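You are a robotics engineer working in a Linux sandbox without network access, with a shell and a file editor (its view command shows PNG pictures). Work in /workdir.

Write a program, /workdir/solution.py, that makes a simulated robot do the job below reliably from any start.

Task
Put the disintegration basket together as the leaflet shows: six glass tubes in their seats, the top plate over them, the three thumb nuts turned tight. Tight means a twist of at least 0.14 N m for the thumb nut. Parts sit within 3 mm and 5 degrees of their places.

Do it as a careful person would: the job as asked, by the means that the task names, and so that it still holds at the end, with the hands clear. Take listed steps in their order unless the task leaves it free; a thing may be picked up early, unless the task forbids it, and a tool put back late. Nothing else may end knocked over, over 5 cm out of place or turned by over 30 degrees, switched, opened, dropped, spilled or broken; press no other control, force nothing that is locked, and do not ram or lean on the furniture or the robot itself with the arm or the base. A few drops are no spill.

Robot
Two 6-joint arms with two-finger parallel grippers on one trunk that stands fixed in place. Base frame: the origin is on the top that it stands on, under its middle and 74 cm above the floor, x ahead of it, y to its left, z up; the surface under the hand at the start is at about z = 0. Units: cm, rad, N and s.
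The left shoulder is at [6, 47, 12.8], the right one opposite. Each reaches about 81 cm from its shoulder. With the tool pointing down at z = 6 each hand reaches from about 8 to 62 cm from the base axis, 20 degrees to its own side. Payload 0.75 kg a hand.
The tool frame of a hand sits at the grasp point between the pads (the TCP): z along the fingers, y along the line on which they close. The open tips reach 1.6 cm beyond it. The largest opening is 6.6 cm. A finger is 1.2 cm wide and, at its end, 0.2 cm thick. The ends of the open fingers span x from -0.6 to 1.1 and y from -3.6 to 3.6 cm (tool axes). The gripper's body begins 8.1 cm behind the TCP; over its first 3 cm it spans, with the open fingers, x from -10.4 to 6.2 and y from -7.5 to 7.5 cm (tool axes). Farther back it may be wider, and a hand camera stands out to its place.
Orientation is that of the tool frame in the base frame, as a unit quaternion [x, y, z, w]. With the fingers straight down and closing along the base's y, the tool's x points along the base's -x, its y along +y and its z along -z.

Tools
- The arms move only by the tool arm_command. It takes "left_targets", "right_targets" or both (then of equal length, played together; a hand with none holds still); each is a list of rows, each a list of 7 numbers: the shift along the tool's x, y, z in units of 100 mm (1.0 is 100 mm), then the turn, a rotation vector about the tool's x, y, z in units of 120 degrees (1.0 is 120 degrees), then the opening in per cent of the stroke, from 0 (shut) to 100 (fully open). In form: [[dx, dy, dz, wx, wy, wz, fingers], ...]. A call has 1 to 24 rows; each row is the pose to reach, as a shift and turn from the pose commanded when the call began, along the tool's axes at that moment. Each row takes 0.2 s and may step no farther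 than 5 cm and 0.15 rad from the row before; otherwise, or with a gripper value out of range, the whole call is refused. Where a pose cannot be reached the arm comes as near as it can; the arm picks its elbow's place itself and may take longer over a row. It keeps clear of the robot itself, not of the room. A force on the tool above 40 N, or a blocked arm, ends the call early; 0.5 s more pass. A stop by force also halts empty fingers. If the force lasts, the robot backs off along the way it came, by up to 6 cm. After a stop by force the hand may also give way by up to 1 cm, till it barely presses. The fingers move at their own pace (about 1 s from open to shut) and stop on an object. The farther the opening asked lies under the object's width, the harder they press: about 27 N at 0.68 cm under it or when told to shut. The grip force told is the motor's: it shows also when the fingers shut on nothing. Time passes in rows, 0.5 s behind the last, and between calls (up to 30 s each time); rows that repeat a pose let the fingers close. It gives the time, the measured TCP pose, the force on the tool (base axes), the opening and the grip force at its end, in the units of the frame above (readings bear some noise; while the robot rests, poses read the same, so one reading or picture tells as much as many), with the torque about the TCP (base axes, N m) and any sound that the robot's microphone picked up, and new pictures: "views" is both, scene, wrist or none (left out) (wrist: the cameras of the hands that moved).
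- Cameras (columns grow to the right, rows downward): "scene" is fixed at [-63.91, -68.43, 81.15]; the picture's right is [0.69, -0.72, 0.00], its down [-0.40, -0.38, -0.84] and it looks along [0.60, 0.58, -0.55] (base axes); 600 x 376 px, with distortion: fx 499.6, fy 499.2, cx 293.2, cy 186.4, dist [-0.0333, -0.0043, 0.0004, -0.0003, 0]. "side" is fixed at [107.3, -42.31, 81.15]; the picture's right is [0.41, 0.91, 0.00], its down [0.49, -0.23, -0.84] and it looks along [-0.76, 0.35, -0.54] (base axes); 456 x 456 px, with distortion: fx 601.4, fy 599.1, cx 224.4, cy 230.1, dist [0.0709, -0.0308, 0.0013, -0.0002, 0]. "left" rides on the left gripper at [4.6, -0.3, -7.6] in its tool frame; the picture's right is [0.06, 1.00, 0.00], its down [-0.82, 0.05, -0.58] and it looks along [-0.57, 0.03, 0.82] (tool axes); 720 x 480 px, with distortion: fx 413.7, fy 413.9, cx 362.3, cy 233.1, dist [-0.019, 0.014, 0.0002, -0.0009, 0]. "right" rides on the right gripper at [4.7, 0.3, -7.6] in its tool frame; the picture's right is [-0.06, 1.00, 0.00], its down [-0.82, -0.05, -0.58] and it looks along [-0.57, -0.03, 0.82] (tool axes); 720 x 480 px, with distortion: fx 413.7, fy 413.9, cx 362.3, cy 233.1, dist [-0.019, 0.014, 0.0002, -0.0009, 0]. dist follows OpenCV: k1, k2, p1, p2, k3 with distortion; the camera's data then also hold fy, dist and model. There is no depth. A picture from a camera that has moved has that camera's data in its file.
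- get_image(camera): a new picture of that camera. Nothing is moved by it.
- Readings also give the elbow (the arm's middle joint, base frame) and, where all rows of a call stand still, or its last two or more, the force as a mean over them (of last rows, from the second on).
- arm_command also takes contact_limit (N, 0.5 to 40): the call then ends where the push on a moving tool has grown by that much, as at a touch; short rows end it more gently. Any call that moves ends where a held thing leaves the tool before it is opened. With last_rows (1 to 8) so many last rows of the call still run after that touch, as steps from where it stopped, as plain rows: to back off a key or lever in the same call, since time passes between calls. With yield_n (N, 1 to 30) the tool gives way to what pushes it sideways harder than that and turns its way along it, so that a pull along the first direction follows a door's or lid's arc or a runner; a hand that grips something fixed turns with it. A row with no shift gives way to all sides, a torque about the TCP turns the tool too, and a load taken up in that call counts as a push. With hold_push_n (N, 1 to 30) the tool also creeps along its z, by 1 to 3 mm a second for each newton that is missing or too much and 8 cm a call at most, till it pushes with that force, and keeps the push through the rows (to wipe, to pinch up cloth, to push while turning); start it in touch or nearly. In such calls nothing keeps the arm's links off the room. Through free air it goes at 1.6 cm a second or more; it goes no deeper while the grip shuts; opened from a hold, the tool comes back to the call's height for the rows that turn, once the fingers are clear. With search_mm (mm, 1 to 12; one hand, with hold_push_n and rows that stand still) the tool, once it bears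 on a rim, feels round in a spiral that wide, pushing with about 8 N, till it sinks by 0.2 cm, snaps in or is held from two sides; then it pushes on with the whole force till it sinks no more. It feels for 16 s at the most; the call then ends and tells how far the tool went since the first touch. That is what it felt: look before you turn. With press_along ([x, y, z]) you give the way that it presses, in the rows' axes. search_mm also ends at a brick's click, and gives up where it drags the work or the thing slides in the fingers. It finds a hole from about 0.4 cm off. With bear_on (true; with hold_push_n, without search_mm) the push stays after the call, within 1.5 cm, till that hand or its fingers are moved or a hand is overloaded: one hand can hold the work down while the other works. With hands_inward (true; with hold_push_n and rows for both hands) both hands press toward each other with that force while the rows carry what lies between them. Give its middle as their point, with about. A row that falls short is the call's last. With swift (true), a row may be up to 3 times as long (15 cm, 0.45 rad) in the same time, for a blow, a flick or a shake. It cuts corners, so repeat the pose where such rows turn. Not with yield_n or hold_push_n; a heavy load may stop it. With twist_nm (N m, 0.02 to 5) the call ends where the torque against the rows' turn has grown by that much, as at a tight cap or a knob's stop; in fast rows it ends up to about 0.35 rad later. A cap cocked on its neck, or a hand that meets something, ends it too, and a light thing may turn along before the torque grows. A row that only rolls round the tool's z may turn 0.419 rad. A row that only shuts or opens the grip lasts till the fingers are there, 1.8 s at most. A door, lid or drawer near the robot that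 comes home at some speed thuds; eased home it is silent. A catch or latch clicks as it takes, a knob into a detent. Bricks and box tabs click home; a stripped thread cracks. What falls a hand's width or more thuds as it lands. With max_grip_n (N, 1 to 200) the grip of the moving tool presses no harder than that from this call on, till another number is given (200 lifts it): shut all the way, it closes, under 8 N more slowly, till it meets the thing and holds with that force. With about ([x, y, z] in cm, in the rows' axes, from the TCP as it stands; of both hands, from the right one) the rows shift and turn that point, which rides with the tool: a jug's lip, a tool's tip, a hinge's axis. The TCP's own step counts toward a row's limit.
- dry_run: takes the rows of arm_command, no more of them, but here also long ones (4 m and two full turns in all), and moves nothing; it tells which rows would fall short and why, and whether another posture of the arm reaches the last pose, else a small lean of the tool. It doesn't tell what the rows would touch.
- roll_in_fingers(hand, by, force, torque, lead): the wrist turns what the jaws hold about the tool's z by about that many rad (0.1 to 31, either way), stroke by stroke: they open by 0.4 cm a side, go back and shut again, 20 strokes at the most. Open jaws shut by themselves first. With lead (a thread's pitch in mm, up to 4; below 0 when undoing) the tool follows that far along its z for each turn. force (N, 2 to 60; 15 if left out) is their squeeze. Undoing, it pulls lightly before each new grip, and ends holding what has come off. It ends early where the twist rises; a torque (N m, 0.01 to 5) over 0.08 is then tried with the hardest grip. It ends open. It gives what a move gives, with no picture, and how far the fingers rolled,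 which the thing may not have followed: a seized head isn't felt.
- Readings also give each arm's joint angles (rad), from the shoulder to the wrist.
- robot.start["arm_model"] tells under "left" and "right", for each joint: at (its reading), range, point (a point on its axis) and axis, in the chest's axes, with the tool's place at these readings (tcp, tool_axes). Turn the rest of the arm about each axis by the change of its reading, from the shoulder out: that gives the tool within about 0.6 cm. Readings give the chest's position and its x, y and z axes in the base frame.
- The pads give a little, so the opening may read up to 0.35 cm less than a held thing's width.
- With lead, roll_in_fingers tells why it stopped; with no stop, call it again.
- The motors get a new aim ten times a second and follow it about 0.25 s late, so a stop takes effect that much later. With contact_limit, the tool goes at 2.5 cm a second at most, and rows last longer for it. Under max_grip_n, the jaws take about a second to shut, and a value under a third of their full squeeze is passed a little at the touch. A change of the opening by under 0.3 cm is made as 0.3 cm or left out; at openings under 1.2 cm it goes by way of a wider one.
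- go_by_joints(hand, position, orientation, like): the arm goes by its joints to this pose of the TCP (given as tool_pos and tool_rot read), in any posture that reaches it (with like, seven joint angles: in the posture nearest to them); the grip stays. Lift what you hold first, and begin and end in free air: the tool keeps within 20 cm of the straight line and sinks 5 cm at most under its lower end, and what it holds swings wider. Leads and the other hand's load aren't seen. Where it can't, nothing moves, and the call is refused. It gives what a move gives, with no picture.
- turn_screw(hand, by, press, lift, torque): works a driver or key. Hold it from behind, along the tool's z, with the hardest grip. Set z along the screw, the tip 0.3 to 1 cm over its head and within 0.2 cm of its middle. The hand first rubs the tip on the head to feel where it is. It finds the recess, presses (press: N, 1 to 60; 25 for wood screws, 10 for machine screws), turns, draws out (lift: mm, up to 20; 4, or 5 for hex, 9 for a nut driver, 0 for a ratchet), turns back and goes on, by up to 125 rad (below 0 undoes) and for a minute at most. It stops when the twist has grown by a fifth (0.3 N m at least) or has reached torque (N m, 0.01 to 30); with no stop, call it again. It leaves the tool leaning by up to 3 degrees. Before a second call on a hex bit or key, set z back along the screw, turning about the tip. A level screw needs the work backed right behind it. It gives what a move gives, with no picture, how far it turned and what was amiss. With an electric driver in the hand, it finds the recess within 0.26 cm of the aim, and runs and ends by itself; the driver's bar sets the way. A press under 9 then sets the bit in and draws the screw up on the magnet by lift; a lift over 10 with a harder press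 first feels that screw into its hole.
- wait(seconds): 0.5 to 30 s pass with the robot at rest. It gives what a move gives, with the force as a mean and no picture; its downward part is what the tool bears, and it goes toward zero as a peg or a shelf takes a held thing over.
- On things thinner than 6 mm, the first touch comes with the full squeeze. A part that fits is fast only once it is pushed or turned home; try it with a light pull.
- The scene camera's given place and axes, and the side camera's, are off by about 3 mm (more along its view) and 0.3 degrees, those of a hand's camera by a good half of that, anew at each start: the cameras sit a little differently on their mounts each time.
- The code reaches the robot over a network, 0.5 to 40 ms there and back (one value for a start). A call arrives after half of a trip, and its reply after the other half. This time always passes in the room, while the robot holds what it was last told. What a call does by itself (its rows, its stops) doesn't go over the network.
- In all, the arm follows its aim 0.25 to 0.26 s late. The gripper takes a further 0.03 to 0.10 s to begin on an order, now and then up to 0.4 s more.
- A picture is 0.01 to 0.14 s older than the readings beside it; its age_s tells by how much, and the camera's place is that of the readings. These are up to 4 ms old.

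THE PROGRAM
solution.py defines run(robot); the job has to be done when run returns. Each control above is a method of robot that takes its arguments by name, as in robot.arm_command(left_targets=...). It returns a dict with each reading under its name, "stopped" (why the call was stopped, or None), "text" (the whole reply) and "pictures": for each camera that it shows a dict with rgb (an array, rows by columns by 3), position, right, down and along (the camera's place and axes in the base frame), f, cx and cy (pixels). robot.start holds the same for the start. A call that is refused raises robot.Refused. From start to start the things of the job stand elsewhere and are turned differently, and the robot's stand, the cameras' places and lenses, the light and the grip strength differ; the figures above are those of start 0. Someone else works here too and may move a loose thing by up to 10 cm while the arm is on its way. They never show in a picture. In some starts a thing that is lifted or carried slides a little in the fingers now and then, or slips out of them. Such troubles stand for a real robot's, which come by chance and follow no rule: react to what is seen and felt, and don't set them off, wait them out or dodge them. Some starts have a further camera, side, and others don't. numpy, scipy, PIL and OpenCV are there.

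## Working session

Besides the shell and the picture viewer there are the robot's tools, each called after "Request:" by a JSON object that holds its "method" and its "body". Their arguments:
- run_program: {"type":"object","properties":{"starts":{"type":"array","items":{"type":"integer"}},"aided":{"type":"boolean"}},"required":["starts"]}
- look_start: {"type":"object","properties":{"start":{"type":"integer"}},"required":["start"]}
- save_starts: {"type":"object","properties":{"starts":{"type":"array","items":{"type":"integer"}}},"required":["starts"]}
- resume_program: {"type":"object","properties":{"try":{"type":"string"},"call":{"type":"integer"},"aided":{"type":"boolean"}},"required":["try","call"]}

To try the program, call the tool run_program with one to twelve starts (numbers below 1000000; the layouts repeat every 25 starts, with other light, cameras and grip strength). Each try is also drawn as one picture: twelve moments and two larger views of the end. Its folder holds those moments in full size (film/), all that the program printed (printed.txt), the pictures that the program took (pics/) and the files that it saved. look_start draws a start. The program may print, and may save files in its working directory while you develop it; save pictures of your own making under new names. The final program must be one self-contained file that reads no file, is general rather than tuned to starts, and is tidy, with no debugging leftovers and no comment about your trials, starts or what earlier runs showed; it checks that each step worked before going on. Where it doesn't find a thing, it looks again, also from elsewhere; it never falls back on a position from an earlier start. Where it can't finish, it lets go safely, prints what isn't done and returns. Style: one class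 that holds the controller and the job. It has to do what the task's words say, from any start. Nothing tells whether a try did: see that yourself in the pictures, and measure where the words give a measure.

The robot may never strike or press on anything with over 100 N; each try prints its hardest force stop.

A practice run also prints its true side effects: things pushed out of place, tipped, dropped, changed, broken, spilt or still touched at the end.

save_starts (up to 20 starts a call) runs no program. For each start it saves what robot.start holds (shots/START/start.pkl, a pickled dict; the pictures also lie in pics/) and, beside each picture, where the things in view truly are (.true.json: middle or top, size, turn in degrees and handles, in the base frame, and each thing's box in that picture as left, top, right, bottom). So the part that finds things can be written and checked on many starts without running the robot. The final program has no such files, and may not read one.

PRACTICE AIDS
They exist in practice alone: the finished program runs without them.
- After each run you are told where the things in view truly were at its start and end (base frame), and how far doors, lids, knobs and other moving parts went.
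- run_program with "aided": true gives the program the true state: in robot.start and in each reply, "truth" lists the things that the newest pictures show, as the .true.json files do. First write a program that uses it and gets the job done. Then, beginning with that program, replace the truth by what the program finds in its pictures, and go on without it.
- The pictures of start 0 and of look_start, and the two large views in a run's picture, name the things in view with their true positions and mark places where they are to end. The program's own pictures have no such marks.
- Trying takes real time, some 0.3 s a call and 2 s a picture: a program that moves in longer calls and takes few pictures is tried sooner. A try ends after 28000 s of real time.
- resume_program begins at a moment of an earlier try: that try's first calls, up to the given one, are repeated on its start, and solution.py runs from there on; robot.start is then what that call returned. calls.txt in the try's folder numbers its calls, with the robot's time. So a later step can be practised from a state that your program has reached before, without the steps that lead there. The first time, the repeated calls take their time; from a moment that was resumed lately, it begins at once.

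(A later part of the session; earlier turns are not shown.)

```bash
cd /workdir && cat src/p1_geometry.py src/p1z_hand.py src/p2_vision.py src/p3_parts.py
```

```text
"""Assemble a disintegration basket: six glass tubes, the top plate, three thumb nuts.

The arms' readings are off by several degrees, so the program first calibrates each arm on
pictures of the basket frame. Every part is then located with a hand camera by fitting its known
shape to the picture's edges, measured again in the fingers, and checked once it is in place.
Lengths are in cm, angles in rad; poses are 4 x 4 matrices in the base frame.
"""
import itertools
from types import SimpleNamespace as Record

import cv2
import numpy as np
from numpy.linalg import inv, norm
from scipy.optimize import least_squares
from scipy.spatial.transform import Rotation

HANDS = ('left', 'right')
X, Y, Z = np.eye(3)

# The parts. Frame and top plate share their pattern; z counts from a part's underside.
DISC_R, SEAT_RING, POST_RING = 4.6, 2.88, 3.95
SEAT_ANGLES = np.radians(np.arange(0, 360, 60))
POST_ANGLES = np.radians([90, 210, 330])
FRAME_TOP, SEAT_EDGE, SEAT_FLOOR, SEAT_R = 1.0, 0.88, 0.4, 1.26
POST_R, STUD_R, SHOULDER, POST_TOP = 0.395, 0.24, 7.6, 9.15
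PLATE_TOP, HOLE_R, EYE_R, STEM_R, STEM_TOP = 0.6, 1.285, 0.28, 0.595, 4.66
TUBE_R, BORE_R, TUBE_L = 1.24, 1.05, 7.75
NUT_R, NUT_H, COLLAR_R, COLLAR_H, THREAD_R = 0.98, 1.2, 0.6, 0.35, 0.25

# The arms' servos, per joint: half the friction dead band, and the sag per N m of gravity load.
DEAD_BAND = np.array([3.0, 13.0, 4.5, 2.0, 2.5, 2.5]) * 1e-3
SAG = np.array([0.0, 2.7, 2.5, 15.0, 5.0, 0.0]) * 1e-3
JOINTS = [0, 1, 3, 4, 5, 6]
TIP = 1.6
STROKE = 6.6


# ---------------------------------------------------------------------------------- geometry

def pose(rotation=None, position=(0, 0, 0)):
    T = np.eye(4)
    if rotation is not None:
        T[:3, :3] = rotation
    T[:3, 3] = position
    return T


def turn(vector):
    return cv2.Rodrigues(np.asarray(vector, float))[0]


def turn_vector(rotation):
    return Rotation.from_matrix(rotation).as_rotvec()


def nudge(step):
    """The pose of a small motion given as rotation vector and shift."""
    return pose(turn(step[:3]), step[3:])


def flat_pose(x, y, z, yaw=0.0):
    return pose(turn(yaw * Z), (x, y, z))


def shifted(T, shift):
    return pose(T[:3, :3], T[:3, 3] + shift)


def apply(T, points):
    return np.asarray(points) @ T[:3, :3].T + T[:3, 3]


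def difference(A, B):
    """Rotation vector and shift, in base axes, that take pose B to pose A."""
    return np.r_[turn_vector(A[:3, :3] @ B[:3, :3].T), A[:3, 3] - B[:3, 3]]


def blend(A, B, share):
    step = share * difference(B, A)
    return pose(turn(step[:3]) @ A[:3, :3], A[:3, 3] + step[3:])


def unit(v):
    return v / (norm(v, axis=-1, keepdims=True) + 1e-12)


def polar(angle, radius=1.0, z=0.0):
    return np.array([radius * np.cos(angle), radius * np.sin(angle), z])


def heading(v):
    return np.arctan2(v[1], v[0])


def wrap(angle, period=2 * np.pi):
    return (angle + period / 2) % period - period / 2


def nearest_rotation(matrix):
    u, _, v = np.linalg.svd(matrix)
    return u @ v


def align(a, b):
    """The least rotation that takes direction a to direction b."""
    axis = np.cross(a, b)
    if norm(axis) < 1e-9:
        return np.eye(3) if a @ b > 0 else turn(np.pi * unit(np.cross(a, (0.6, 0.8, 0.0))))
    return turn(unit(axis) * np.arctan2(norm(axis), a @ b))


def axis_pose(position, axis):
    return pose(align(Z, unit(np.asarray(axis, float))), position)


def downward(yaw, pitch=0.0):
    """Tool axes with the fingers down and the camera facing yaw; pitch swings the fingers back."""
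    return turn(yaw * Z) @ np.diag([-1.0, 1.0, -1.0]) @ turn(pitch * Y)


# -------------------------------------------------------------------------------- kinematics

def make_chain(model, chest):
    axes = unit(np.array(model['axis'], float)[JOINTS])
    tool = pose(nearest_rotation(np.array(model['tool_axes']).T), np.add(model['tcp'], chest))
    return Record(axes=axes, points=np.array(model['point'])[JOINTS] + chest, tool=tool,
                  at=np.array(model['at'])[JOINTS], limits=np.array(model['range'])[JOINTS])


def forward(chain, q):
    """The tool's pose, and the direction and a point of each joint's axis."""
    R, t = np.eye(3), np.zeros(3)
    axes, points = np.empty((6, 3)), np.empty((6, 3))
    for j, angle in enumerate(q - chain.at):
        axes[j], points[j] = R @ chain.axes[j], R @ chain.points[j] + t
        R = R @ turn(chain.axes[j] * angle)
        t = points[j] - R @ chain.points[j]
    return pose(R, t) @ chain.tool, axes, points


def jacobian(T, axes, points):
    return np.vstack([axes.T, np.cross(axes, T[:3, 3] - points).T])


def inverse(chain, goal, seed):
    """Joint angles near seed that give the pose, or None."""
    q = np.array(seed, float)
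    for _ in range(30):
        T, axes, points = forward(chain, q)
        J = jacobian(T, axes, points)
        step = np.linalg.solve(J.T @ J + 1e-6 * np.eye(6), J.T @ difference(goal, T))
        size = np.abs(step).max()
        q += step * min(1.0, 0.5 / max(size, 1e-9))
        if size < 1e-5:
            return q if norm(difference(goal, T)) < 0.01 else None
    return None


def gravity_load(chain, q):
    """A rough figure for the torque that the arm's own weight puts on each joint."""
    T, axes, p = forward(chain, q)
    masses = ((0.3 * p[1] + 0.7 * p[2], 0.8, 1), ((p[2] + p[4]) / 2, 0.7, 2), ((p[4] + T[:3, 3]) / 2, 0.9, 4))
    load = np.zeros(6)
    for centre, mass, last in masses:
        load[:last + 1] += mass * (np.cross(centre - p, -0.0981 * Z) * axes).sum(1)[:last + 1]
    return load


# One finger as the corners of its hull in tool axes, its pad at y = 0.
FINGER_SECTIONS = ((1.75, -0.15, 0.95, 0.0, 0.15), (0.0, -0.7, 1.4, 0.1, 0.85), (-4.0, -2.8, 2.6, 0.45, 2.7),
                   (-5.5, -2.9, 2.8, 0.6, 2.8), (-7.5, -2.1, 2.1, 0.6, 2.8))
FINGER_SHAPE = np.array([(x, y, z) for z, x0, x1, y0, y1 in FINGER_SECTIONS for x in (x0, x1) for y in (y0, y1)])

# ---------------------------------------------------------------------------------- pictures

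def make_view(picture):
    rgb = np.asarray(picture['rgb'], np.uint8)
    axes = np.array([picture['right'], picture['down'], picture['along']], float).T
    return Record(rgb=rgb, pose=pose(nearest_rotation(axes), picture['position']),
                  focal=np.array([picture['f'], picture.get('fy', picture['f'])]),
                  centre=np.array([picture['cx'], picture['cy']]),
                  dist=np.array(picture.get('dist', np.zeros(5)), float))


def layers(view):
    """Brightness, greenness and blueness of the picture, each lightly smoothed."""
    r, g, b = cv2.split(cv2.GaussianBlur(view.rgb.astype(np.float32), (0, 0), 0.7))
    colour = [cv2.GaussianBlur(c, (0, 0), 0.8) for c in (g - (r + b) / 2, b - r)]
    return cv2.merge([0.3 * r + 0.59 * g + 0.11 * b] + colour)


def to_pixels(view, points):
    """Pixel positions of points given in the camera's axes."""
    depth = np.maximum(points[..., 2], 0.5)
    x, y = points[..., 0] / depth, points[..., 1] / depth
    r = np.minimum(x * x + y * y, 2.0)
    k1, k2, p1, p2, k3 = view.dist
    return np.stack([x * k + 2 * p1 * x * y + p2 * (r + 2 * x * x),
                     y * k + 2 * p2 * x * y + p1 * (r + 2 * y * y)], -1) * view.focal + view.centre


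def project(view, points):
    return to_pixels(view, apply(inv(view.pose), points))


def rays(view, pixels):
    K = np.array([[view.focal[0], 0, view.centre[0]], [0, view.focal[1], view.centre[1]], [0, 0, 1]])
    xy = cv2.undistortPoints(np.reshape(pixels, (-1, 1, 2)).astype(float), K, view.dist)[:, 0]
    return np.c_[xy, np.ones(len(xy))] @ view.pose[:3, :3].T


def on_level(view, pixels, z):
    """Where the rays through these pixels meet the level z."""
    d = rays(view, pixels)
    eye = view.pose[:3, 3]
    return eye + d * ((z - eye[2]) / np.minimum(d[:, 2], -1e-3))[:, None]


def sample(image, pixels, outside=None):
    """Interpolated picture values at pixel positions of any shape."""
    flat = np.reshape(pixels, (-1, 2)).astype(np.float32)
    count = len(flat)
    grid = np.resize(flat, (count // 1024 + 1, 1024, 2))
    border = cv2.BORDER_REPLICATE if outside is None else cv2.BORDER_CONSTANT
    values = cv2.remap(image, grid, None, cv2.INTER_LINEAR, borderMode=border, borderValue=outside or 0)
    return values.reshape(-1, *image.shape[2:])[:count].reshape(*np.shape(pixels)[:-1], *image.shape[2:])


def finger_mask(view):
    """True where the picture shows the room, False on the hand's own fingers and at the border."""
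    mask = np.full(view.rgb.shape[:2], 255, np.uint8)
    for side in (-1, 1):
        corners = FINGER_SHAPE * (1, side, 1) + (0, side * view.opening / 2, 0)
        seen = apply(inv(view.mount), np.vstack([a + s * (b - a) for a, b in itertools.combinations(corners, 2)
                                                 for s in (0, 0.25, 0.5, 0.75, 1)]))
        seen = seen[seen[:, 2] > 1.5]
        cv2.fillConvexPoly(mask, cv2.convexHull(np.rint(to_pixels(view, seen)).astype(np.int32)), 0)
    return cv2.erode(mask, np.ones((9, 9), np.uint8), borderValue=0).astype(np.float32) / 255


def prepared(view):
    """The view with its layers and finger mask worked out."""
    if not hasattr(view, 'layers'):
        view.layers, view.free = layers(view), finger_mask(view)
    return view


# ------------------------------------------------------------------------------- edge models
# An edge model is an array with a row per point: position, outward normal, tangent, polarity
# (+1: brighter outside, -1: darker outside, 0: either) and the number of its group.

def rim_edges(centre, radius, count, polarity=0, group=0):
    a = (np.arange(count) + 0.5) * 2 * np.pi / count
    out = np.c_[np.cos(a), np.sin(a), np.zeros(count)]
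    return np.c_[centre + radius * out, out, np.cross(Z, out), np.tile((polarity, group), (count, 1))]


def side_edges(centre, radius, low, high, count, eye, polarity=0, group=0):
    """The two outlines of an upright cylinder as seen from eye."""
    to_eye = eye[:2] - np.asarray(centre)[:2]
    if norm(to_eye) < 1.5 * radius:
        return np.zeros((0, 11))
    rows = []
    for side in (-1, 1):
        out = polar(heading(to_eye) + side * np.arccos(radius / norm(to_eye)))
        rows += [np.r_[centre[:2] + radius * out[:2], z, out, Z, polarity, group] for z in np.linspace(low, high, count)]
    return np.array(rows)


def behind(points, eye, centre, radius, low, high):
    """Which points an upright cylinder hides from eye."""
    d = eye - points[:, :3]
    offset = points[:, :2] - np.asarray(centre)[:2]
    rise = np.where(np.abs(d[:, 2]) < 1e-6, 1e-6, d[:, 2])
    ends = np.sort(np.clip([(low - points[:, 2]) / rise, (high - points[:, 2]) / rise], 0, 1), axis=0)
    t = np.clip(-(offset * d[:, :2]).sum(1) / ((d[:, :2] ** 2).sum(1) + 1e-9), ends[0], ends[1])
    return (norm(offset + t[:, None] * d[:, :2], axis=1) < radius) & (ends[1] > ends[0])


def frame_edges(eye):
    """Groups: 0 base rim, 1 seats, 2 posts, 3 studs."""
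    E = np.vstack([rim_edges(FRAME_TOP * Z, DISC_R, 90, -1, 0)]
                  + [rim_edges(polar(a, SEAT_RING, SEAT_EDGE), SEAT_R, 30, 1, 1) for a in SEAT_ANGLES])
    posts = [polar(a, POST_RING) for a in POST_ANGLES]
    for post in posts:
        E = E[~behind(E, eye, post, POST_R + 0.15, FRAME_TOP, POST_TOP + 0.1)]
    return np.vstack([E] + [side_edges(p, POST_R, 2.2, SHOULDER - 0.4, 10, eye, 0, 2) for p in posts]
                     + [side_edges(p, STUD_R, SHOULDER + 0.6, POST_TOP - 0.3, 3, eye, 0, 3) for p in posts])


def plate_edges(eye):
    """Groups: 0 rim, 1 tube holes, 2 eyes for the studs, 3 stem."""
    E = np.vstack([rim_edges(PLATE_TOP * Z, DISC_R + 0.015, 90, -1, 0)]
                  + [rim_edges(polar(a, SEAT_RING, PLATE_TOP), HOLE_R, 30, 1, 1) for a in SEAT_ANGLES]
                  + [rim_edges(polar(a, POST_RING, PLATE_TOP), EYE_R, 12, 1, 2) for a in POST_ANGLES])
    E = E[~behind(E, eye, 0 * Z, STEM_R + 0.15, PLATE_TOP, STEM_TOP + 0.1)]
    return np.vstack([E, side_edges(0 * Z, STEM_R, 1.8, STEM_TOP - 0.4, 8, eye, 0, 3)])


# ------------------------------------------------------------------------------ edge fitting

def edges_in_picture(view, M, E):
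    """Pixels and outward picture normals of the model's points; M takes the model to the camera."""
    P = apply(M, E[:, :3])
    pixels = to_pixels(view, P)
    outward = to_pixels(view, P + 0.01 * E[:, 3:6] @ M[:3, :3].T) - pixels
    along = to_pixels(view, P + 0.01 * E[:, 6:9] @ M[:3, :3].T) - pixels
    normals = unit(np.c_[along[:, 1], -along[:, 0]])
    return pixels, normals * np.where((normals * outward).sum(1) < 0, -1, 1)[:, None]


def edge_strength(view, pixels, normals, polarity, offsets):
    """How steeply the picture changes across each edge point, at these offsets along its normal."""
    step = offsets[1] - offsets[0]
    s = np.r_[offsets[0] - step, offsets, offsets[-1] + step]
    line = pixels[:, None] + s[None, :, None] * normals[:, None]
    along = np.c_[-normals[:, 1], normals[:, 0]][:, None]
    profile = sum(sample(view.layers, line + k * along) for k in (-1, 0, 1)) / 3
    slope = (profile[:, 2:] - profile[:, :-2]) / (2 * step)
    return np.where(polarity[:, None] == 0, norm(slope * (1, 2.5, 0.8), axis=2), slope[..., 0] * polarity[:, None])


def search_edges(view, pixels, normals, polarity, reach):
    """The offset to the picture's edge for each point, and whether one was found."""
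    s = np.arange(-reach - 0.5, reach + 0.51, 0.5)
    d = edge_strength(view, pixels, normals, polarity, s)
    middle = d[:, 1:-1]
    peak = (middle >= d[:, :-2]) & (middle > d[:, 2:]) & (middle > 1.5)
    merit = np.where(peak, np.sqrt(np.clip(middle, 0, 20)) * np.exp(-0.5 * (s[1:-1] / (0.8 * reach)) ** 2), 0)
    k, i = merit.argmax(1) + 1, np.arange(len(d))
    a, b, c = d[i, k - 1], d[i, k], d[i, k + 1]
    return s[k] + 0.5 * np.clip(0.5 * (a - c) / np.minimum(a - 2 * b + c, -1e-6), -1, 1), merit.max(1) > 0


def visible_edges(view, T, model):
    M = inv(view.pose) @ T
    E = model(inv(M)[:3, 3])
    if len(E) == 0:
        return M, E, np.zeros((0, 2)), np.zeros((0, 2))
    pixels, normals = edges_in_picture(view, M, E)
    seen = sample(view.free, pixels, 0) > 0.5
    return M, E[seen], pixels[seen], normals[seen]


FREE = np.array([0.2, 0.2, 0.2, 5, 5, 5])
LEVEL = np.array([0.003, 0.003, 0.2, 5, 5, 0.05])


def fit_model(views, T, model, reaches=(6, 4, 3, 2, 2), slack=FREE):
    """Fit an edge model to the views, starting at pose T.

    slack is how far the pose may plausibly lie from T: turns about and shifts along its own axes.
    """
    start, prior = T, np.diag(1.0 / np.asarray(slack, float) ** 2)
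    result = Record(pose=T, score=0.0, count=0, groups={}, information=prior)
    for reach in reaches:
        rows = []
        for view in views:
            M, E, pixels, normals = visible_edges(prepared(view), T, model)
            if len(E):
                offset, found = search_edges(view, pixels, normals, E[:, 9], reach)
                slopes = [((to_pixels(view, apply(M @ nudge(d), E[:, :3])) - pixels) * normals).sum(1) / 1e-4
                          for d in np.eye(6) * 1e-4]
                rows.append(np.c_[np.array(slopes).T, offset, found, E[:, 10]])
        if not rows:
            return result
        rows = np.vstack(rows)
        J, offset, found, group = rows[:, :6], rows[:, 6], rows[:, 7] > 0, rows[:, 8]
        moved = difference(inv(start) @ T, np.eye(4))
        step = np.zeros(6)
        for _ in range(6):
            weight = found / (1 + ((offset - J @ step) / (0.35 * reach)) ** 2) ** 2
            information = J.T @ (J * weight[:, None])
            step = np.linalg.solve(information + prior, J.T @ (weight * offset) - prior @ moved)
        T = T @ nudge(step)
        good = found & (np.abs(offset - J @ step) < 1.0)
        result = Record(pose=T, score=good.mean(), count=len(good), information=information,
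                        groups={int(g): good[group == g].mean() for g in np.unique(group)})
    return result


def slide_model(views, T, model, shifts):
    """The merit of the model at each of these shifts (base axes) from pose T."""
    total, count = np.zeros(len(shifts)), 0
    for view in views:
        M, E, _, normals = visible_edges(prepared(view), T, model)
        if len(E) == 0:
            continue
        if not hasattr(view, 'slopes'):
            smooth = cv2.GaussianBlur(view.layers, (0, 0), 1.2)[..., 0]
            slope = cv2.merge([cv2.Sobel(smooth, cv2.CV_32F, *d) / 8 for d in ((1, 0), (0, 1))])
            view.slopes = slope * (view.free / (norm(slope, axis=2) + 1.5))[..., None]
        points = apply(M, E[:, :3])[None] + (shifts @ view.pose[:3, :3])[:, None]
        across = (sample(view.slopes, to_pixels(view, points), 0) * normals).sum(2)
        total += np.where(E[:, 9] == 0, 1.3 * np.abs(across) - 0.3, across * E[:, 9]).sum(1)
        count += len(E)
    return total / max(count, 20)


def square_grid(half, step):
    a = np.arange(-half, half + 1e-6, step)
    return np.array([(x, y, 0.0) for x in a for y in a])


# --------------------------------------------------------------------------- frame and plate

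def top_down(view, z, area, step):
    """Pixel positions of a grid on level z that covers area = (x0, y0, x1, y1), and their visibility."""
    x, y = np.meshgrid(np.arange(area[0], area[2], step), np.arange(area[1], area[3], step))
    points = apply(inv(view.pose), np.stack([x, y, np.full_like(x, z)], -1))
    pixels = to_pixels(view, points).astype(np.float32)
    return pixels, sample(prepared(view).free, pixels, 0) * (points[..., 2] > 3)


def peaks(image, spacing, least, most):
    """Column, row and value of the strongest local maxima."""
    image = image.astype(np.float32)
    rows, columns = np.nonzero((image >= cv2.dilate(image, np.ones((2 * spacing + 1,) * 2))) & (image > least))
    order = np.argsort(-image[rows, columns])[:most]
    return [(columns[i], rows[i], image[rows[i], columns[i]]) for i in order]


def disc_candidates(view, z, area, step=0.125):
    """Places and turns at which a disc with six holes shows on level z."""
    pixels, seen = top_down(view, z, area, step)
    image = cv2.GaussianBlur(sample(view.layers, pixels)[..., 0], (0, 0), 1.2)
    gx, gy = (cv2.Sobel(image, cv2.CV_32F, *d) / 8 for d in ((1, 0), (0, 1)))
    scale = (seen / (np.hypot(gx, gy) + 1.5)).astype(np.float32)
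    half = int(DISC_R / step) + 2
    yaws = np.radians(np.arange(0, 60, 7.5))
    merits = []
    for yaw in yaws:
        E = np.vstack([rim_edges(0 * Z, DISC_R, 120, -1)]
                      + [rim_edges(polar(a + yaw, SEAT_RING), SEAT_R, 40, 1) for a in SEAT_ANGLES])
        cells = np.rint(E[:, :2] / step).astype(int) + half
        merit = 0
        for axis, slope in enumerate((gx, gy)):
            kernel = np.zeros((2 * half + 1,) * 2, np.float32)
            np.add.at(kernel, (cells[:, 1], cells[:, 0]), E[:, 3 + axis] * E[:, 9] / len(E))
            merit = merit + cv2.filter2D(slope * scale, -1, kernel, borderType=cv2.BORDER_CONSTANT)
        merits.append(merit)
    merits = np.array(merits)
    return [(area[0] + c * step, area[1] + r * step, yaws[merits[:, r, c].argmax()])
            for c, r, _ in peaks(merits.max(0), half // 2, 0.3, 4)]


def find_disc(view, kind, area, z=0.0):
    """The best fit of the frame or the top plate standing near level z within area, or None."""
    model, top = (frame_edges, FRAME_TOP) if kind == 'frame' else (plate_edges, PLATE_TOP)
    best = None
    for x, y, yaw in disc_candidates(view, z + top, area):
        flat = fit_model([view], flat_pose(x, y, z, yaw), lambda eye: (E := model(eye))[E[:, 10] < 2], (8, 6, 4, 3, 2))
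        for extra in (0, np.pi / 3) if flat.score > 0.5 else ():
            fit = fit_model([view], flat.pose @ flat_pose(0, 0, 0, extra), model, (4, 3, 2, 2))
            fit.merit = min(fit.score, fit.groups.get(2, 0))
            if fit.merit > 0.55 and fit.count > 150 and fit.pose[2, 2] > 0.93 and (not best or fit.merit > best.merit):
                best = fit
    return best


def tube_edges(eye):
    """Groups: 0 and 1 the outer and inner edge of the end that faces the eye, 2 sides, 3 the other end."""
    near, far = (TUBE_L, 0.0) if eye[2] > TUBE_L / 2 else (0.0, TUBE_L)
    rims = [rim_edges(near * Z, TUBE_R, 36, 0, 0), rim_edges(near * Z, BORE_R, 36, 0, 1), rim_edges(far * Z, TUBE_R, 36, 0, 3)]
    rims[2] = rims[2][(rims[2][:, 3:6] * (eye - rims[2][:, :3])).sum(1) > 0]
    return np.vstack(rims + [side_edges(0 * Z, TUBE_R, 0.4, TUBE_L - 0.4, 16, eye, 0, 2)])


def nut_edges(eye):
    """Groups: 0 the rim of the top face, 1 the threaded hole."""
    return np.vstack([rim_edges(NUT_H * Z, NUT_R - 0.08, 36, 0, 0), rim_edges(NUT_H * Z, THREAD_R, 16, 1, 1)])
```

```bash
cd /workdir && cat src/p5_control.py dev/harness.py dev/exp1.py dev/exp2.py dev/build.sh dev/use.sh dev/mont.py
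```

```text
class Trouble(Exception):
    """A step did not work and has to be tried afresh."""


class BasketJob:
    """The controller of both arms, and the job."""

    # ------------------------------------------------------------------------------ the arms

    def __init__(self, robot):
        self.robot = robot
        start = robot.start
        self.arms = {}
        for hand in HANDS:
            chain = make_chain(start['arm_model'][hand], np.array(start['chest position']))
            seen = make_view(start['pictures'][hand] if hand in start['pictures']
                             else robot.get_image(camera=hand)['pictures'][hand])
            self.arms[hand] = Record(
                chain=chain, q=chain.at.copy(), aim=None, bias=np.zeros(6), fingers=100.0,
                given_mount=inv(chain.tool) @ seen.pose, offsets=np.zeros(6), mount_error=np.zeros(6), sightings=[])
        self.note(start)
        for arm in self.arms.values():
            arm.aim = arm.q - SAG * gravity_load(arm.chain, arm.q)
        self.frame = None

    def note(self, reply):
        """Take the readings of a reply."""
        for hand, arm in self.arms.items():
            q = np.array(reply[hand + '_joint angles'])[JOINTS]
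            T, axes, points = forward(arm.chain, q)
            J = jacobian(T, axes, points)[3:]
            arm.q = q + J.T @ np.linalg.solve(J @ J.T + 100 * np.eye(3), reply[hand + '_tool_pos'] - T[:3, 3])
            arm.opening = reply[hand + '_opening']
            arm.force = np.array(reply[hand + '_contact_force'])
            arm.torque = np.array(reply[hand + '_ft_torque'])
        return reply

    def tool(self, hand, q=None):
        """The calibrated pose of the tool."""
        arm = self.arms[hand]
        return forward(arm.chain, (arm.q if q is None else q) + arm.offsets)[0]

    def mount(self, hand):
        """The calibrated pose of the hand's camera in the tool frame."""
        arm = self.arms[hand]
        return arm.given_mount @ nudge(arm.mount_error)

    def shoulder(self, hand):
        return self.arms[hand].chain.points[1]

    def outward(self, hand, point):
        """The heading from the arm's shoulder to the point."""
        return heading(np.asarray(point)[:2] - self.shoulder(hand)[:2])

    def solve(self, hand, T, seed=None):
        """Joint readings at which the tool has the pose T, elbow up and clear of all limits, or None."""
        arm = self.arms[hand]
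        chain = arm.chain
        if seed is None:
            wrist = T[:3, 3] - norm(chain.tool[:3, 3] - chain.points[4]) * T[:3, 2]
            if norm(wrist - chain.points[1]) > norm(chain.points[2] - chain.points[1]) + norm(chain.points[4] - chain.points[2]):
                return None
            swing = wrap(self.outward(hand, wrist) - self.outward(hand, chain.points[4]))
            seed = np.array([chain.at[0] + swing * chain.axes[0, 2], 0.0, 1.8, 0.0, 1.3, 0.0])
            for _ in range(2):
                now, axes, _ = forward(chain, seed)
                ahead = align(T[:3, 2], now[:3, 2]) @ T[:3, 0]
                seed[5] += np.arctan2(np.cross(now[:3, 0], ahead) @ axes[5], now[:3, 0] @ ahead)
        else:
            seed = seed + arm.offsets
        q = inverse(chain, T, seed)
        if q is None:
            return None
        q = q - arm.offsets
        q[5] = wrap(q[5])
        inside = (q > chain.limits[:, 0] + 0.07).all() and (q < chain.limits[:, 1] - 0.07).all()
        return q if inside and q[2] > 0.3 and q[4] > 0.25 and abs(q[3]) < 2.2 else None

    def line(self, hand, goal, step=1.0, start=None):
        """Joint readings along the straight way to goal, or None where the arm cannot follow it."""
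        q = self.arms[hand].q if start is None else start
        begin = self.tool(hand, q)
        way = difference(goal, begin)
        count = int(max(norm(way[3:]) / step, norm(way[:3]) / 0.1)) + 1
        path = []
        for k in range(1, count + 1):
            ahead = self.solve(hand, blend(begin, goal, k / count), q)
            if ahead is None or np.abs(ahead - q).max() > 0.6:
                return None
            path.append(q := ahead)
        return path

    def sweep(self, hand, start, goal, step=3.5):
        """Joint readings along the straight way in joint space."""
        arm = self.arms[hand]
        coarse = [forward(arm.chain, start + s * (goal - start))[0] for s in np.linspace(0, 1, 7)]
        ways = np.array([difference(b, a) for a, b in zip(coarse, coarse[1:])])
        count = int(6 * max(norm(ways[:, 3:], axis=1).max() / step, norm(ways[:, :3], axis=1).max() / 0.11)) + 1
        return [start + (goal - start) * k / count for k in range(1, count + 1)]

    def follow(self, hand, path, fingers=None, learn=True, **options):
        """Drive through a list of joint readings, leading each joint by its sag and friction."""
        arm = self.arms[hand]
        if fingers is not None:
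            arm.fingers = float(np.clip(100 * fingers / STROKE, 0, 100))
        aims, q, aim = [], arm.q, arm.aim
        sense = np.zeros(6)
        for ahead in path:
            moving = np.abs(ahead - q) > 0.0007
            sense = np.where(moving, np.sign(ahead - q), sense)
            rest = ahead + arm.bias - SAG * gravity_load(arm.chain, ahead)
            aim = np.where(sense != 0, rest + sense * DEAD_BAND, aim)
            aims.append(aim)
            q = np.where(moving, ahead, q)
        reply = self.send(hand, aims + [aim], **options)
        if learn and not reply['stopped']:
            arm.bias += np.where(sense != 0, 0.6 * np.clip(path[-1] - arm.q, -0.03, 0.03), 0)
        return reply

    def send(self, hand, aims, **options):
        """Send motor aims as rows of arm_command."""
        arm = self.arms[hand]
        steps, last = [], arm.aim
        for aim in aims:
            way = difference(forward(arm.chain, aim)[0], forward(arm.chain, last)[0])
            count = int(max(norm(way[3:]) / 4.6, norm(way[:3]) / 0.14)) + 1
            steps += [last + (aim - last) * k / count for k in range(1, count + 1)]
            last = aim
        for first in range(0, len(steps), 24):
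            back = inv(forward(arm.chain, arm.aim)[0])
            moves = [back @ forward(arm.chain, aim)[0] for aim in steps[first:first + 24]]
            rows = [[*map(float, np.r_[M[:3, 3] / 10, turn_vector(M[:3, :3]) / np.radians(120)]), arm.fingers] for M in moves]
            reply = self.note(self.robot.arm_command(**{hand + '_targets': rows}, **options))
            arm.aim = steps[first:first + 24][-1]
            if reply['stopped']:
                self.lose_aim(hand)
                break
        return reply

    def lose_aim(self, hand):
        """After a move that the robot ended by itself, guess the motors' aim from the readings."""
        arm = self.arms[hand]
        arm.aim = arm.q + arm.bias - SAG * gravity_load(arm.chain, arm.q)

    def jump(self, hand, q):
        """Go by joints to these readings; this also makes the motors' aim known exactly."""
        arm = self.arms[hand]
        aim = q - SAG * gravity_load(arm.chain, q) + np.sign(q - arm.q) * DEAD_BAND
        T = forward(arm.chain, aim)[0]
        reply = self.note(self.robot.go_by_joints(
            hand=hand, position=T[:3, 3].tolist(), orientation=Rotation.from_matrix(T[:3, :3]).as_quat().tolist(),
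            like=np.insert(aim, 2, 0.0).tolist()))
        arm.aim, arm.bias = aim, np.zeros(6)
        if reply['stopped']:
            self.lose_aim(hand)
        return reply

    def move(self, hand, goal, step=1.0, **options):
        """Move the tool straight to a pose."""
        path = self.line(hand, goal, step)
        if path is None:
            raise Trouble('a pose is out of reach')
        return self.follow(hand, path, **options)

    def settle(self, hand, goal, within=0.05, point=(0, 0, 0), height=0.15, tries=8):
        """Move to a pose and correct until the given point of the tool lies close to its place."""
        for _ in range(tries):
            now = self.tool(hand)
            miss = apply(goal, point) - apply(now, point)
            if norm(miss[:2]) < within and abs(miss[2]) < height and norm(difference(goal, now)[:3]) < 0.012:
                return True
            if self.move(hand, goal)['stopped']:
                raise Trouble('the arm was stopped')
        return False

    def grip(self, hand, width, **options):
        """Set the fingers to a width and give them time to get there."""
        arm = self.arms[hand]
        arm.fingers = float(np.clip(100 * width / STROKE, 0, 100))
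        self.send(hand, [arm.aim] * 3, **options)
        return arm.opening

    def look(self, hand):
        """A new picture of the hand's camera, with the calibrated pose of the camera."""
        arm = self.arms[hand]
        view = make_view(self.robot.get_image(camera=hand)['pictures'][hand])
        q = inverse(arm.chain, view.pose @ inv(arm.given_mount), arm.q)
        if q is not None:
            arm.q = q
        view.hand, view.q, view.opening = hand, arm.q.copy(), arm.opening
        return self.place_view(view)

    def place_view(self, view):
        view.mount = self.mount(view.hand)
        view.tool = self.tool(view.hand, view.q)
        view.pose = view.tool @ view.mount
        return view

    def viewpoint(self, hand, target, distance, yaw, pitch=0.0, angle=0.42):
        """The tool pose that shows target at this distance, angle away from the tool's z."""
        R = downward(yaw, pitch)
        sight = R @ (-np.sin(angle), 0, np.cos(angle))
        return pose(R, np.asarray(target) - distance * sight - R @ self.mount(hand)[:3, 3])

    # --------------------------------------------------------------------------- calibration

    def add_sighting(self, view, fit, thing):
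        """Keep a fitted picture of a thing that stands level and has not moved, for calibration."""
        spread = inv(fit.information) + np.diag([0.0015] * 3 + [0.03] * 3) ** 2
        self.arms[view.hand].sightings.append(Record(
            q=view.q, seen=inv(view.pose) @ fit.pose, weight=np.linalg.cholesky(inv(spread)).T, thing=thing, guess=fit.pose))

    def calibrate(self):
        """Find each arm's joint offsets and camera mount that make all sightings agree."""
        guesses = {s.thing: s.guess for arm in self.arms.values() for s in arm.sightings}
        things = list(guesses)
        spread = np.array([0.04, 0.015, 0.015, 0.06, 0.03, 0.05] + [0.003] * 3 + [0.17] * 3)

        def place(x, thing):
            T, (dx, dy, yaw) = guesses[thing], x[24 + 3 * things.index(thing):][:3]
            return flat_pose(T[0, 3] + dx, T[1, 3] + dy, 0, heading(T[:3, 0]) + yaw)

        def misfit(x):
            out = []
            for k, arm in enumerate(self.arms.values()):
                errors = x[12 * k:12 * k + 12]
                mount = arm.given_mount @ nudge(errors[6:])
                for s in arm.sightings:
                    seen = forward(arm.chain, s.q + errors[:6])[0] @ mount @ s.seen
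                    out.append(s.weight @ difference(inv(seen) @ place(x, s.thing), np.eye(4)))
                out.append(errors / spread)
            return np.concatenate(out)

        x = np.concatenate([np.r_[arm.offsets, arm.mount_error] for arm in self.arms.values()] + [np.zeros(3 * len(things))])
        scale = np.r_[spread, spread, np.tile([1, 1, 0.05], len(things))]
        x = least_squares(misfit, x, x_scale=scale, max_nfev=4).x
        result = least_squares(misfit, x, x_scale=scale, loss='soft_l1', f_scale=2.0, max_nfev=5)
        for k, arm in enumerate(self.arms.values()):
            arm.offsets, arm.mount_error = result.x[12 * k:12 * k + 6], result.x[12 * k + 6:12 * k + 12]
        return {thing: place(result.x, thing) for thing in things}, np.sqrt(np.mean(result.fun ** 2))

import pickle, time, os
import numpy as np
class Proxy:
    """logs every call; pictures are not kept (they lie in pics/)"""
    def __init__(s,robot,name='log.pkl'):
        s.r=robot; s.start=robot.start; s.Refused=robot.Refused; s.n=0; s.f=open(name,'wb'); s.truth=robot.start.get('truth'); s.t0=time.time(); s.clock=0
        s.put(('start',{},s.slim(robot.start)))
    def slim(s,r):
        r=dict(r)
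        if 'pictures' in r: r['pictures']={c:{k:v for k,v in p.items() if k!='rgb'} for c,p in r['pictures'].items()}
        return r
    def put(s,x): pickle.dump(x,s.f); s.f.flush()
    def __getattr__(s,name):
        def call(**k):
            try: r=getattr(s.r,name)(**k)
            except s.Refused as e:
                s.put((name,k,dict(refused=str(e)))); raise
            s.n+=1; s.put((name,k,s.slim(r))); s.clock=r.get('clock',s.clock)
            if r.get('truth'): s.truth=r['truth']
            return r
        return call
def load(f):
    out=[]
    with open(f,'rb') as h:
        while True:
            try: out.append(pickle.load(h))
            except EOFError: return out
def slimview(v):
    import copy
    v=copy.copy(v)
    for a in ('layers','free','slopes'):
        if hasattr(v,a): delattr(v,a)
    return v
def save(j,R,tag,**extra):
    d={k:v for k,v in j.__dict__.items() if k!='robot'}
    pickle.dump((d,extra),open(f'ck_{tag}.pkl','wb')); print('checkpoint',tag,'call',R.n)
def restore(cls,R,path):
    j=cls.__new__(cls); d,extra=pickle.load(open(path,'rb')); j.__dict__.update(d); j.robot=R
    return j,extra
def overlay(v,T,model,im=None):
    import main,cv2
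    im=v.rgb[:,:,::-1].copy() if im is None else im
    M,E,px,n=main.visible_edges(main.prepared(v),T,model)
    if len(E):
        off,ok=main.search_edges(v,px,n,E[:,9],2)
        for p,g in zip(px,ok&(abs(off)<1)): im[int(round(p[1])),int(round(p[0]))]=(0,255,0) if g else (0,0,255)
    return im
from main import *
from harness import *
np.set_printoptions(precision=2,suppress=True,linewidth=200)
AREA=(2,-24,40,24)
def boot(j):
    for h,s in (('left',1),('right',-1)):
        j.jump(h,j.solve(h,pose(downward(-s*1.0),(19,s*27,24))))
    for h,s in (('left',1),('right',-1)):
        T=j.viewpoint(h,(20,0,1),30,-s*1.25,0.1); j.jump(h,j.solve(h,T)); j.send(h,[j.arms[h].aim])
        v=j.look(h); f=find_disc(v,'frame',AREA)
        F=f.pose; j.add_sighting(v,f,'frame'); n=1
        for yaw,pitch,dist,ang in ((0,0,23,.42),(1.2,0,22,.42),(0.6,-0.35,24,.45),(0,0.3,21,.5),(-0.6,-0.35,24,.45),(-1.3,0,22,.42),(0,-0.45,26,.5)):
            c=F[:3,3]+Z; T=j.viewpoint(h,c,dist,j.outward(h,c)+yaw*s,pitch,ang); q=j.solve(h,T)
            if q is None: continue
            j.follow(h,j.sweep(h,j.arms[h].q,q)); v=j.look(h); f=find_disc(v,'frame',(c[0]-9,c[1]-9,c[0]+9,c[1]+9))
            if f is None: print('miss',h,yaw,pitch); continue
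            k=round(wrap(heading(F[:3,0])-heading(f.pose[:3,0]))/(2*np.pi/3)); f=fit_model([v],f.pose@flat_pose(0,0,0,k*2*np.pi/3),frame_edges,(2,2))
            j.add_sighting(v,f,'frame'); n+=1
        if h=='left': F0=F
        j.jump(h,j.solve(h,pose(downward(-s*1.0),(19,s*27,24))))
    # same labelling for both arms
    for sg in j.arms['right'].sightings:
        k=round(wrap(heading(F0[:3,0])-heading(sg.guess[:3,0]))/(2*np.pi/3)); A=flat_pose(0,0,0,k*2*np.pi/3)
        sg.seen=sg.seen@A; sg.guess=sg.guess@A; B=np.kron(np.eye(2),A[:3,:3]); sg.weight=sg.weight@B
    t=time.process_time(); P,rms=j.calibrate(); j.frame=P['frame']
    print('frame',j.frame[:3,3],np.degrees(heading(j.frame[:3,0]))%120,'rms',rms,[len(a.sightings) for a in j.arms.values()],time.process_time()-t)
    for a in j.arms.values(): print(np.degrees(a.offsets),a.mount_error[3:])
def run(robot):
    R=Proxy(robot); j=BasketJob(R); boot(j)
    views=[]
    # the left hand seen by the right camera
    j.grip('left',2.5)
    for yaw in range(-160,181,45):
      for pitch in (0,):
        T=pose(downward(np.radians(yaw)-1.2,pitch),(20,12,14)); q=j.solve('left',T)
        if q is None: continue
        j.follow('left',j.sweep('left',j.arms['left'].q,q))
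        for tgt,dist,p in (((20,12,20),32,-0.95),((20,12,16),26,-0.75)):
            q=j.solve('right',j.viewpoint('right',tgt,dist,1.45,p,.6))
            if q is None: print('no',dist); continue
            j.follow('right',j.sweep('right',j.arms['right'].q,q)); v=j.look('right'); v.other=j.tool('left'); v.oo=j.arms['left'].opening; views.append(v)
    pickle.dump(views,open('views.pkl','wb'))
from exp1 import *
def truth(R,name): return [t for t in R.start['truth'] if t['name']==name]
def goto(j,h,T): return j.follow(h,j.sweep(h,j.arms[h].q,j.solve(h,T)))
def st(j,h,tag,goal=None):
    a=j.arms[h]; print(tag,'tcp',j.tool(h)[:3,3],'err',difference(j.tool(h),goal)*[57,57,57,10,10,10] if goal is not None else '','F',a.force,'M',a.torque,'open',a.opening)
def best_yaw(j,h,p,yaw):
    o=j.outward(h,p); return o+wrap(yaw-o,np.pi)
def run(robot):
    R=Proxy(robot); j=BasketJob(R); boot(j); save(j,R,'boot'); h='left'; V=[]
    tubes=[t for t in truth(R,'basket tube') if t['tilt']==0]
    for k,t in enumerate(tubes):
        c=np.array(t['centre']); base=c-Z*3.9; depth=(1.5,2.0,1.5,1.0)[k]
        yaw=j.outward(h,c); top=base+TUBE_L*Z
        G=pose(downward(yaw),top); G=G@pose(None,(-0.4,0,depth-1.7))
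        j.arms[h].fingers=60
        goto(j,h,shifted(G,7*Z)); j.move(h,shifted(G,(depth+1.5)*Z)); v=j.look(h)
        f=fit_model([v],flat_pose(*base),tube_edges,(10,6,4,2,2),LEVEL); print('tube',base,f.pose[:3,3],f.score,f.groups); v.fit=('tube',f.pose); V.append(v)
        G=pose(downward(yaw),f.pose[:3,3]+TUBE_L*Z)@pose(None,(-0.4,0,depth-1.7))
        j.settle(h,G,0.08); st(j,h,'at grasp',G); j.grip(h,0); st(j,h,'gripped',G)
        held=inv(j.tool(h))@f.pose
        v=j.look(h); g=fit_model([v],v.tool@held,tube_edges,(6,4,2,2)); v.fit=('tube',g.pose); V.append(v)
        j.move(h,shifted(G,10*Z),2.0)
        v=j.look(h); g=fit_model([v],v.tool@held,tube_edges,(8,6,4,2,2)); v.fit=('tube',g.pose); V.append(v)
        held=inv(v.tool)@g.pose; print('held',held[:3,3],held[:3,2],g.score,g.groups)
        a=SEAT_ANGLES[k]; seat=apply(j.frame,polar(a,SEAT_RING)); yaw=best_yaw(j,h,seat,heading(j.frame[:3,0])+a+np.pi/2)
        Rg=downward(yaw); Rg=align(Rg@held[:3,2],Z)@Rg
        P=lambda z: pose(Rg,seat+z*Z-Rg@held[:3,3])
        goto(j,h,P(10.0)); v=j.look(h)
        f=fit_model([v],j.frame,frame_edges,(6,4,2,2),LEVEL); print('frame',f.pose[:3,3],f.score); seat=apply(f.pose,polar(a,SEAT_RING)); v.fit=('frame',f.pose); V.append(v)
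        j.move(h,P(1.5)); st(j,h,'low',P(1.5)); n=R.n; j.settle(h,P(1.3),0.04,held[:3,3]); print('settle calls',R.n-n); st(j,h,'settled',P(1.3))
        v=j.look(h); g=fit_model([v],v.tool@held,tube_edges,(4,2,2)); v.fit=('tube',g.pose); V.append(v); print('held',(inv(v.tool)@g.pose)[:3,3])
        for z in (0.6,0.2,-0.2,-0.6):
            j.move(h,P(z),0.2,learn=False); st(j,h,f'z{z}',P(z))
        v=j.look(h); g=fit_model([v],v.tool@held,tube_edges,(4,2,2)); v.fit=('tube',g.pose); V.append(v); print('in seat',apply(inv(j.frame),g.pose[:3,3]),polar(a,SEAT_RING),(inv(v.tool)@g.pose)[:3,3])
        j.grip(h,3.2); st(j,h,'open'); j.move(h,shifted(j.tool(h),6*Z))
        v=j.look(h); g=fit_model([v],flat_pose(*seat[:2],0.4),tube_edges,(4,2,2),[.05,.05,.1,1,1,1]); v.fit=('tube',g.pose); V.append(v); print('left',apply(inv(j.frame),g.pose[:3,3]),g.pose[:3,2],g.score)
    goto(j,h,pose(downward(-1.0),(19,27,24)))
    save(j,R,'tubes'); pickle.dump([slimview(v) for v in V],open('views.pkl','wb'))
#!/bin/bash
cd /workdir; cat src/p*.py > dev/main.py; python3 -c "import ast;ast.parse(open('dev/main.py').read())"
#!/bin/bash
cd /workdir; dev/build.sh; printf "import sys; sys.path.insert(0,'/workdir/dev')\nfrom $1 import run\n" > solution.py
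import sys,cv2,numpy as np
def mont(files,out,cols=2,scale=1.0,crop=None,label=True):
    ims=[]
    for f in files:
        im=cv2.imread(f) if isinstance(f,str) else f
        if crop: im=im[crop[1]:crop[3],crop[0]:crop[2]]
        im=cv2.resize(im,None,fx=scale,fy=scale,interpolation=cv2.INTER_CUBIC if scale>1 else cv2.INTER_AREA)
        if label and isinstance(f,str): cv2.putText(im,f[-34:],(4,14),0,0.45,(0,255,255),1)
        ims.append(im)
    h=max(i.shape[0] for i in ims);w=max(i.shape[1] for i in ims)
    rows=(len(ims)+cols-1)//cols
    M=np.zeros((rows*h,cols*w,3),np.uint8)
    for k,i in enumerate(ims): M[k//cols*h:k//cols*h+i.shape[0],k%cols*w:k%cols*w+i.shape[1]]=i
    cv2.imwrite(out,M)
if __name__=='__main__':
    mont(sys.argv[4:],sys.argv[1],int(sys.argv[2]),float(sys.argv[3]))
```

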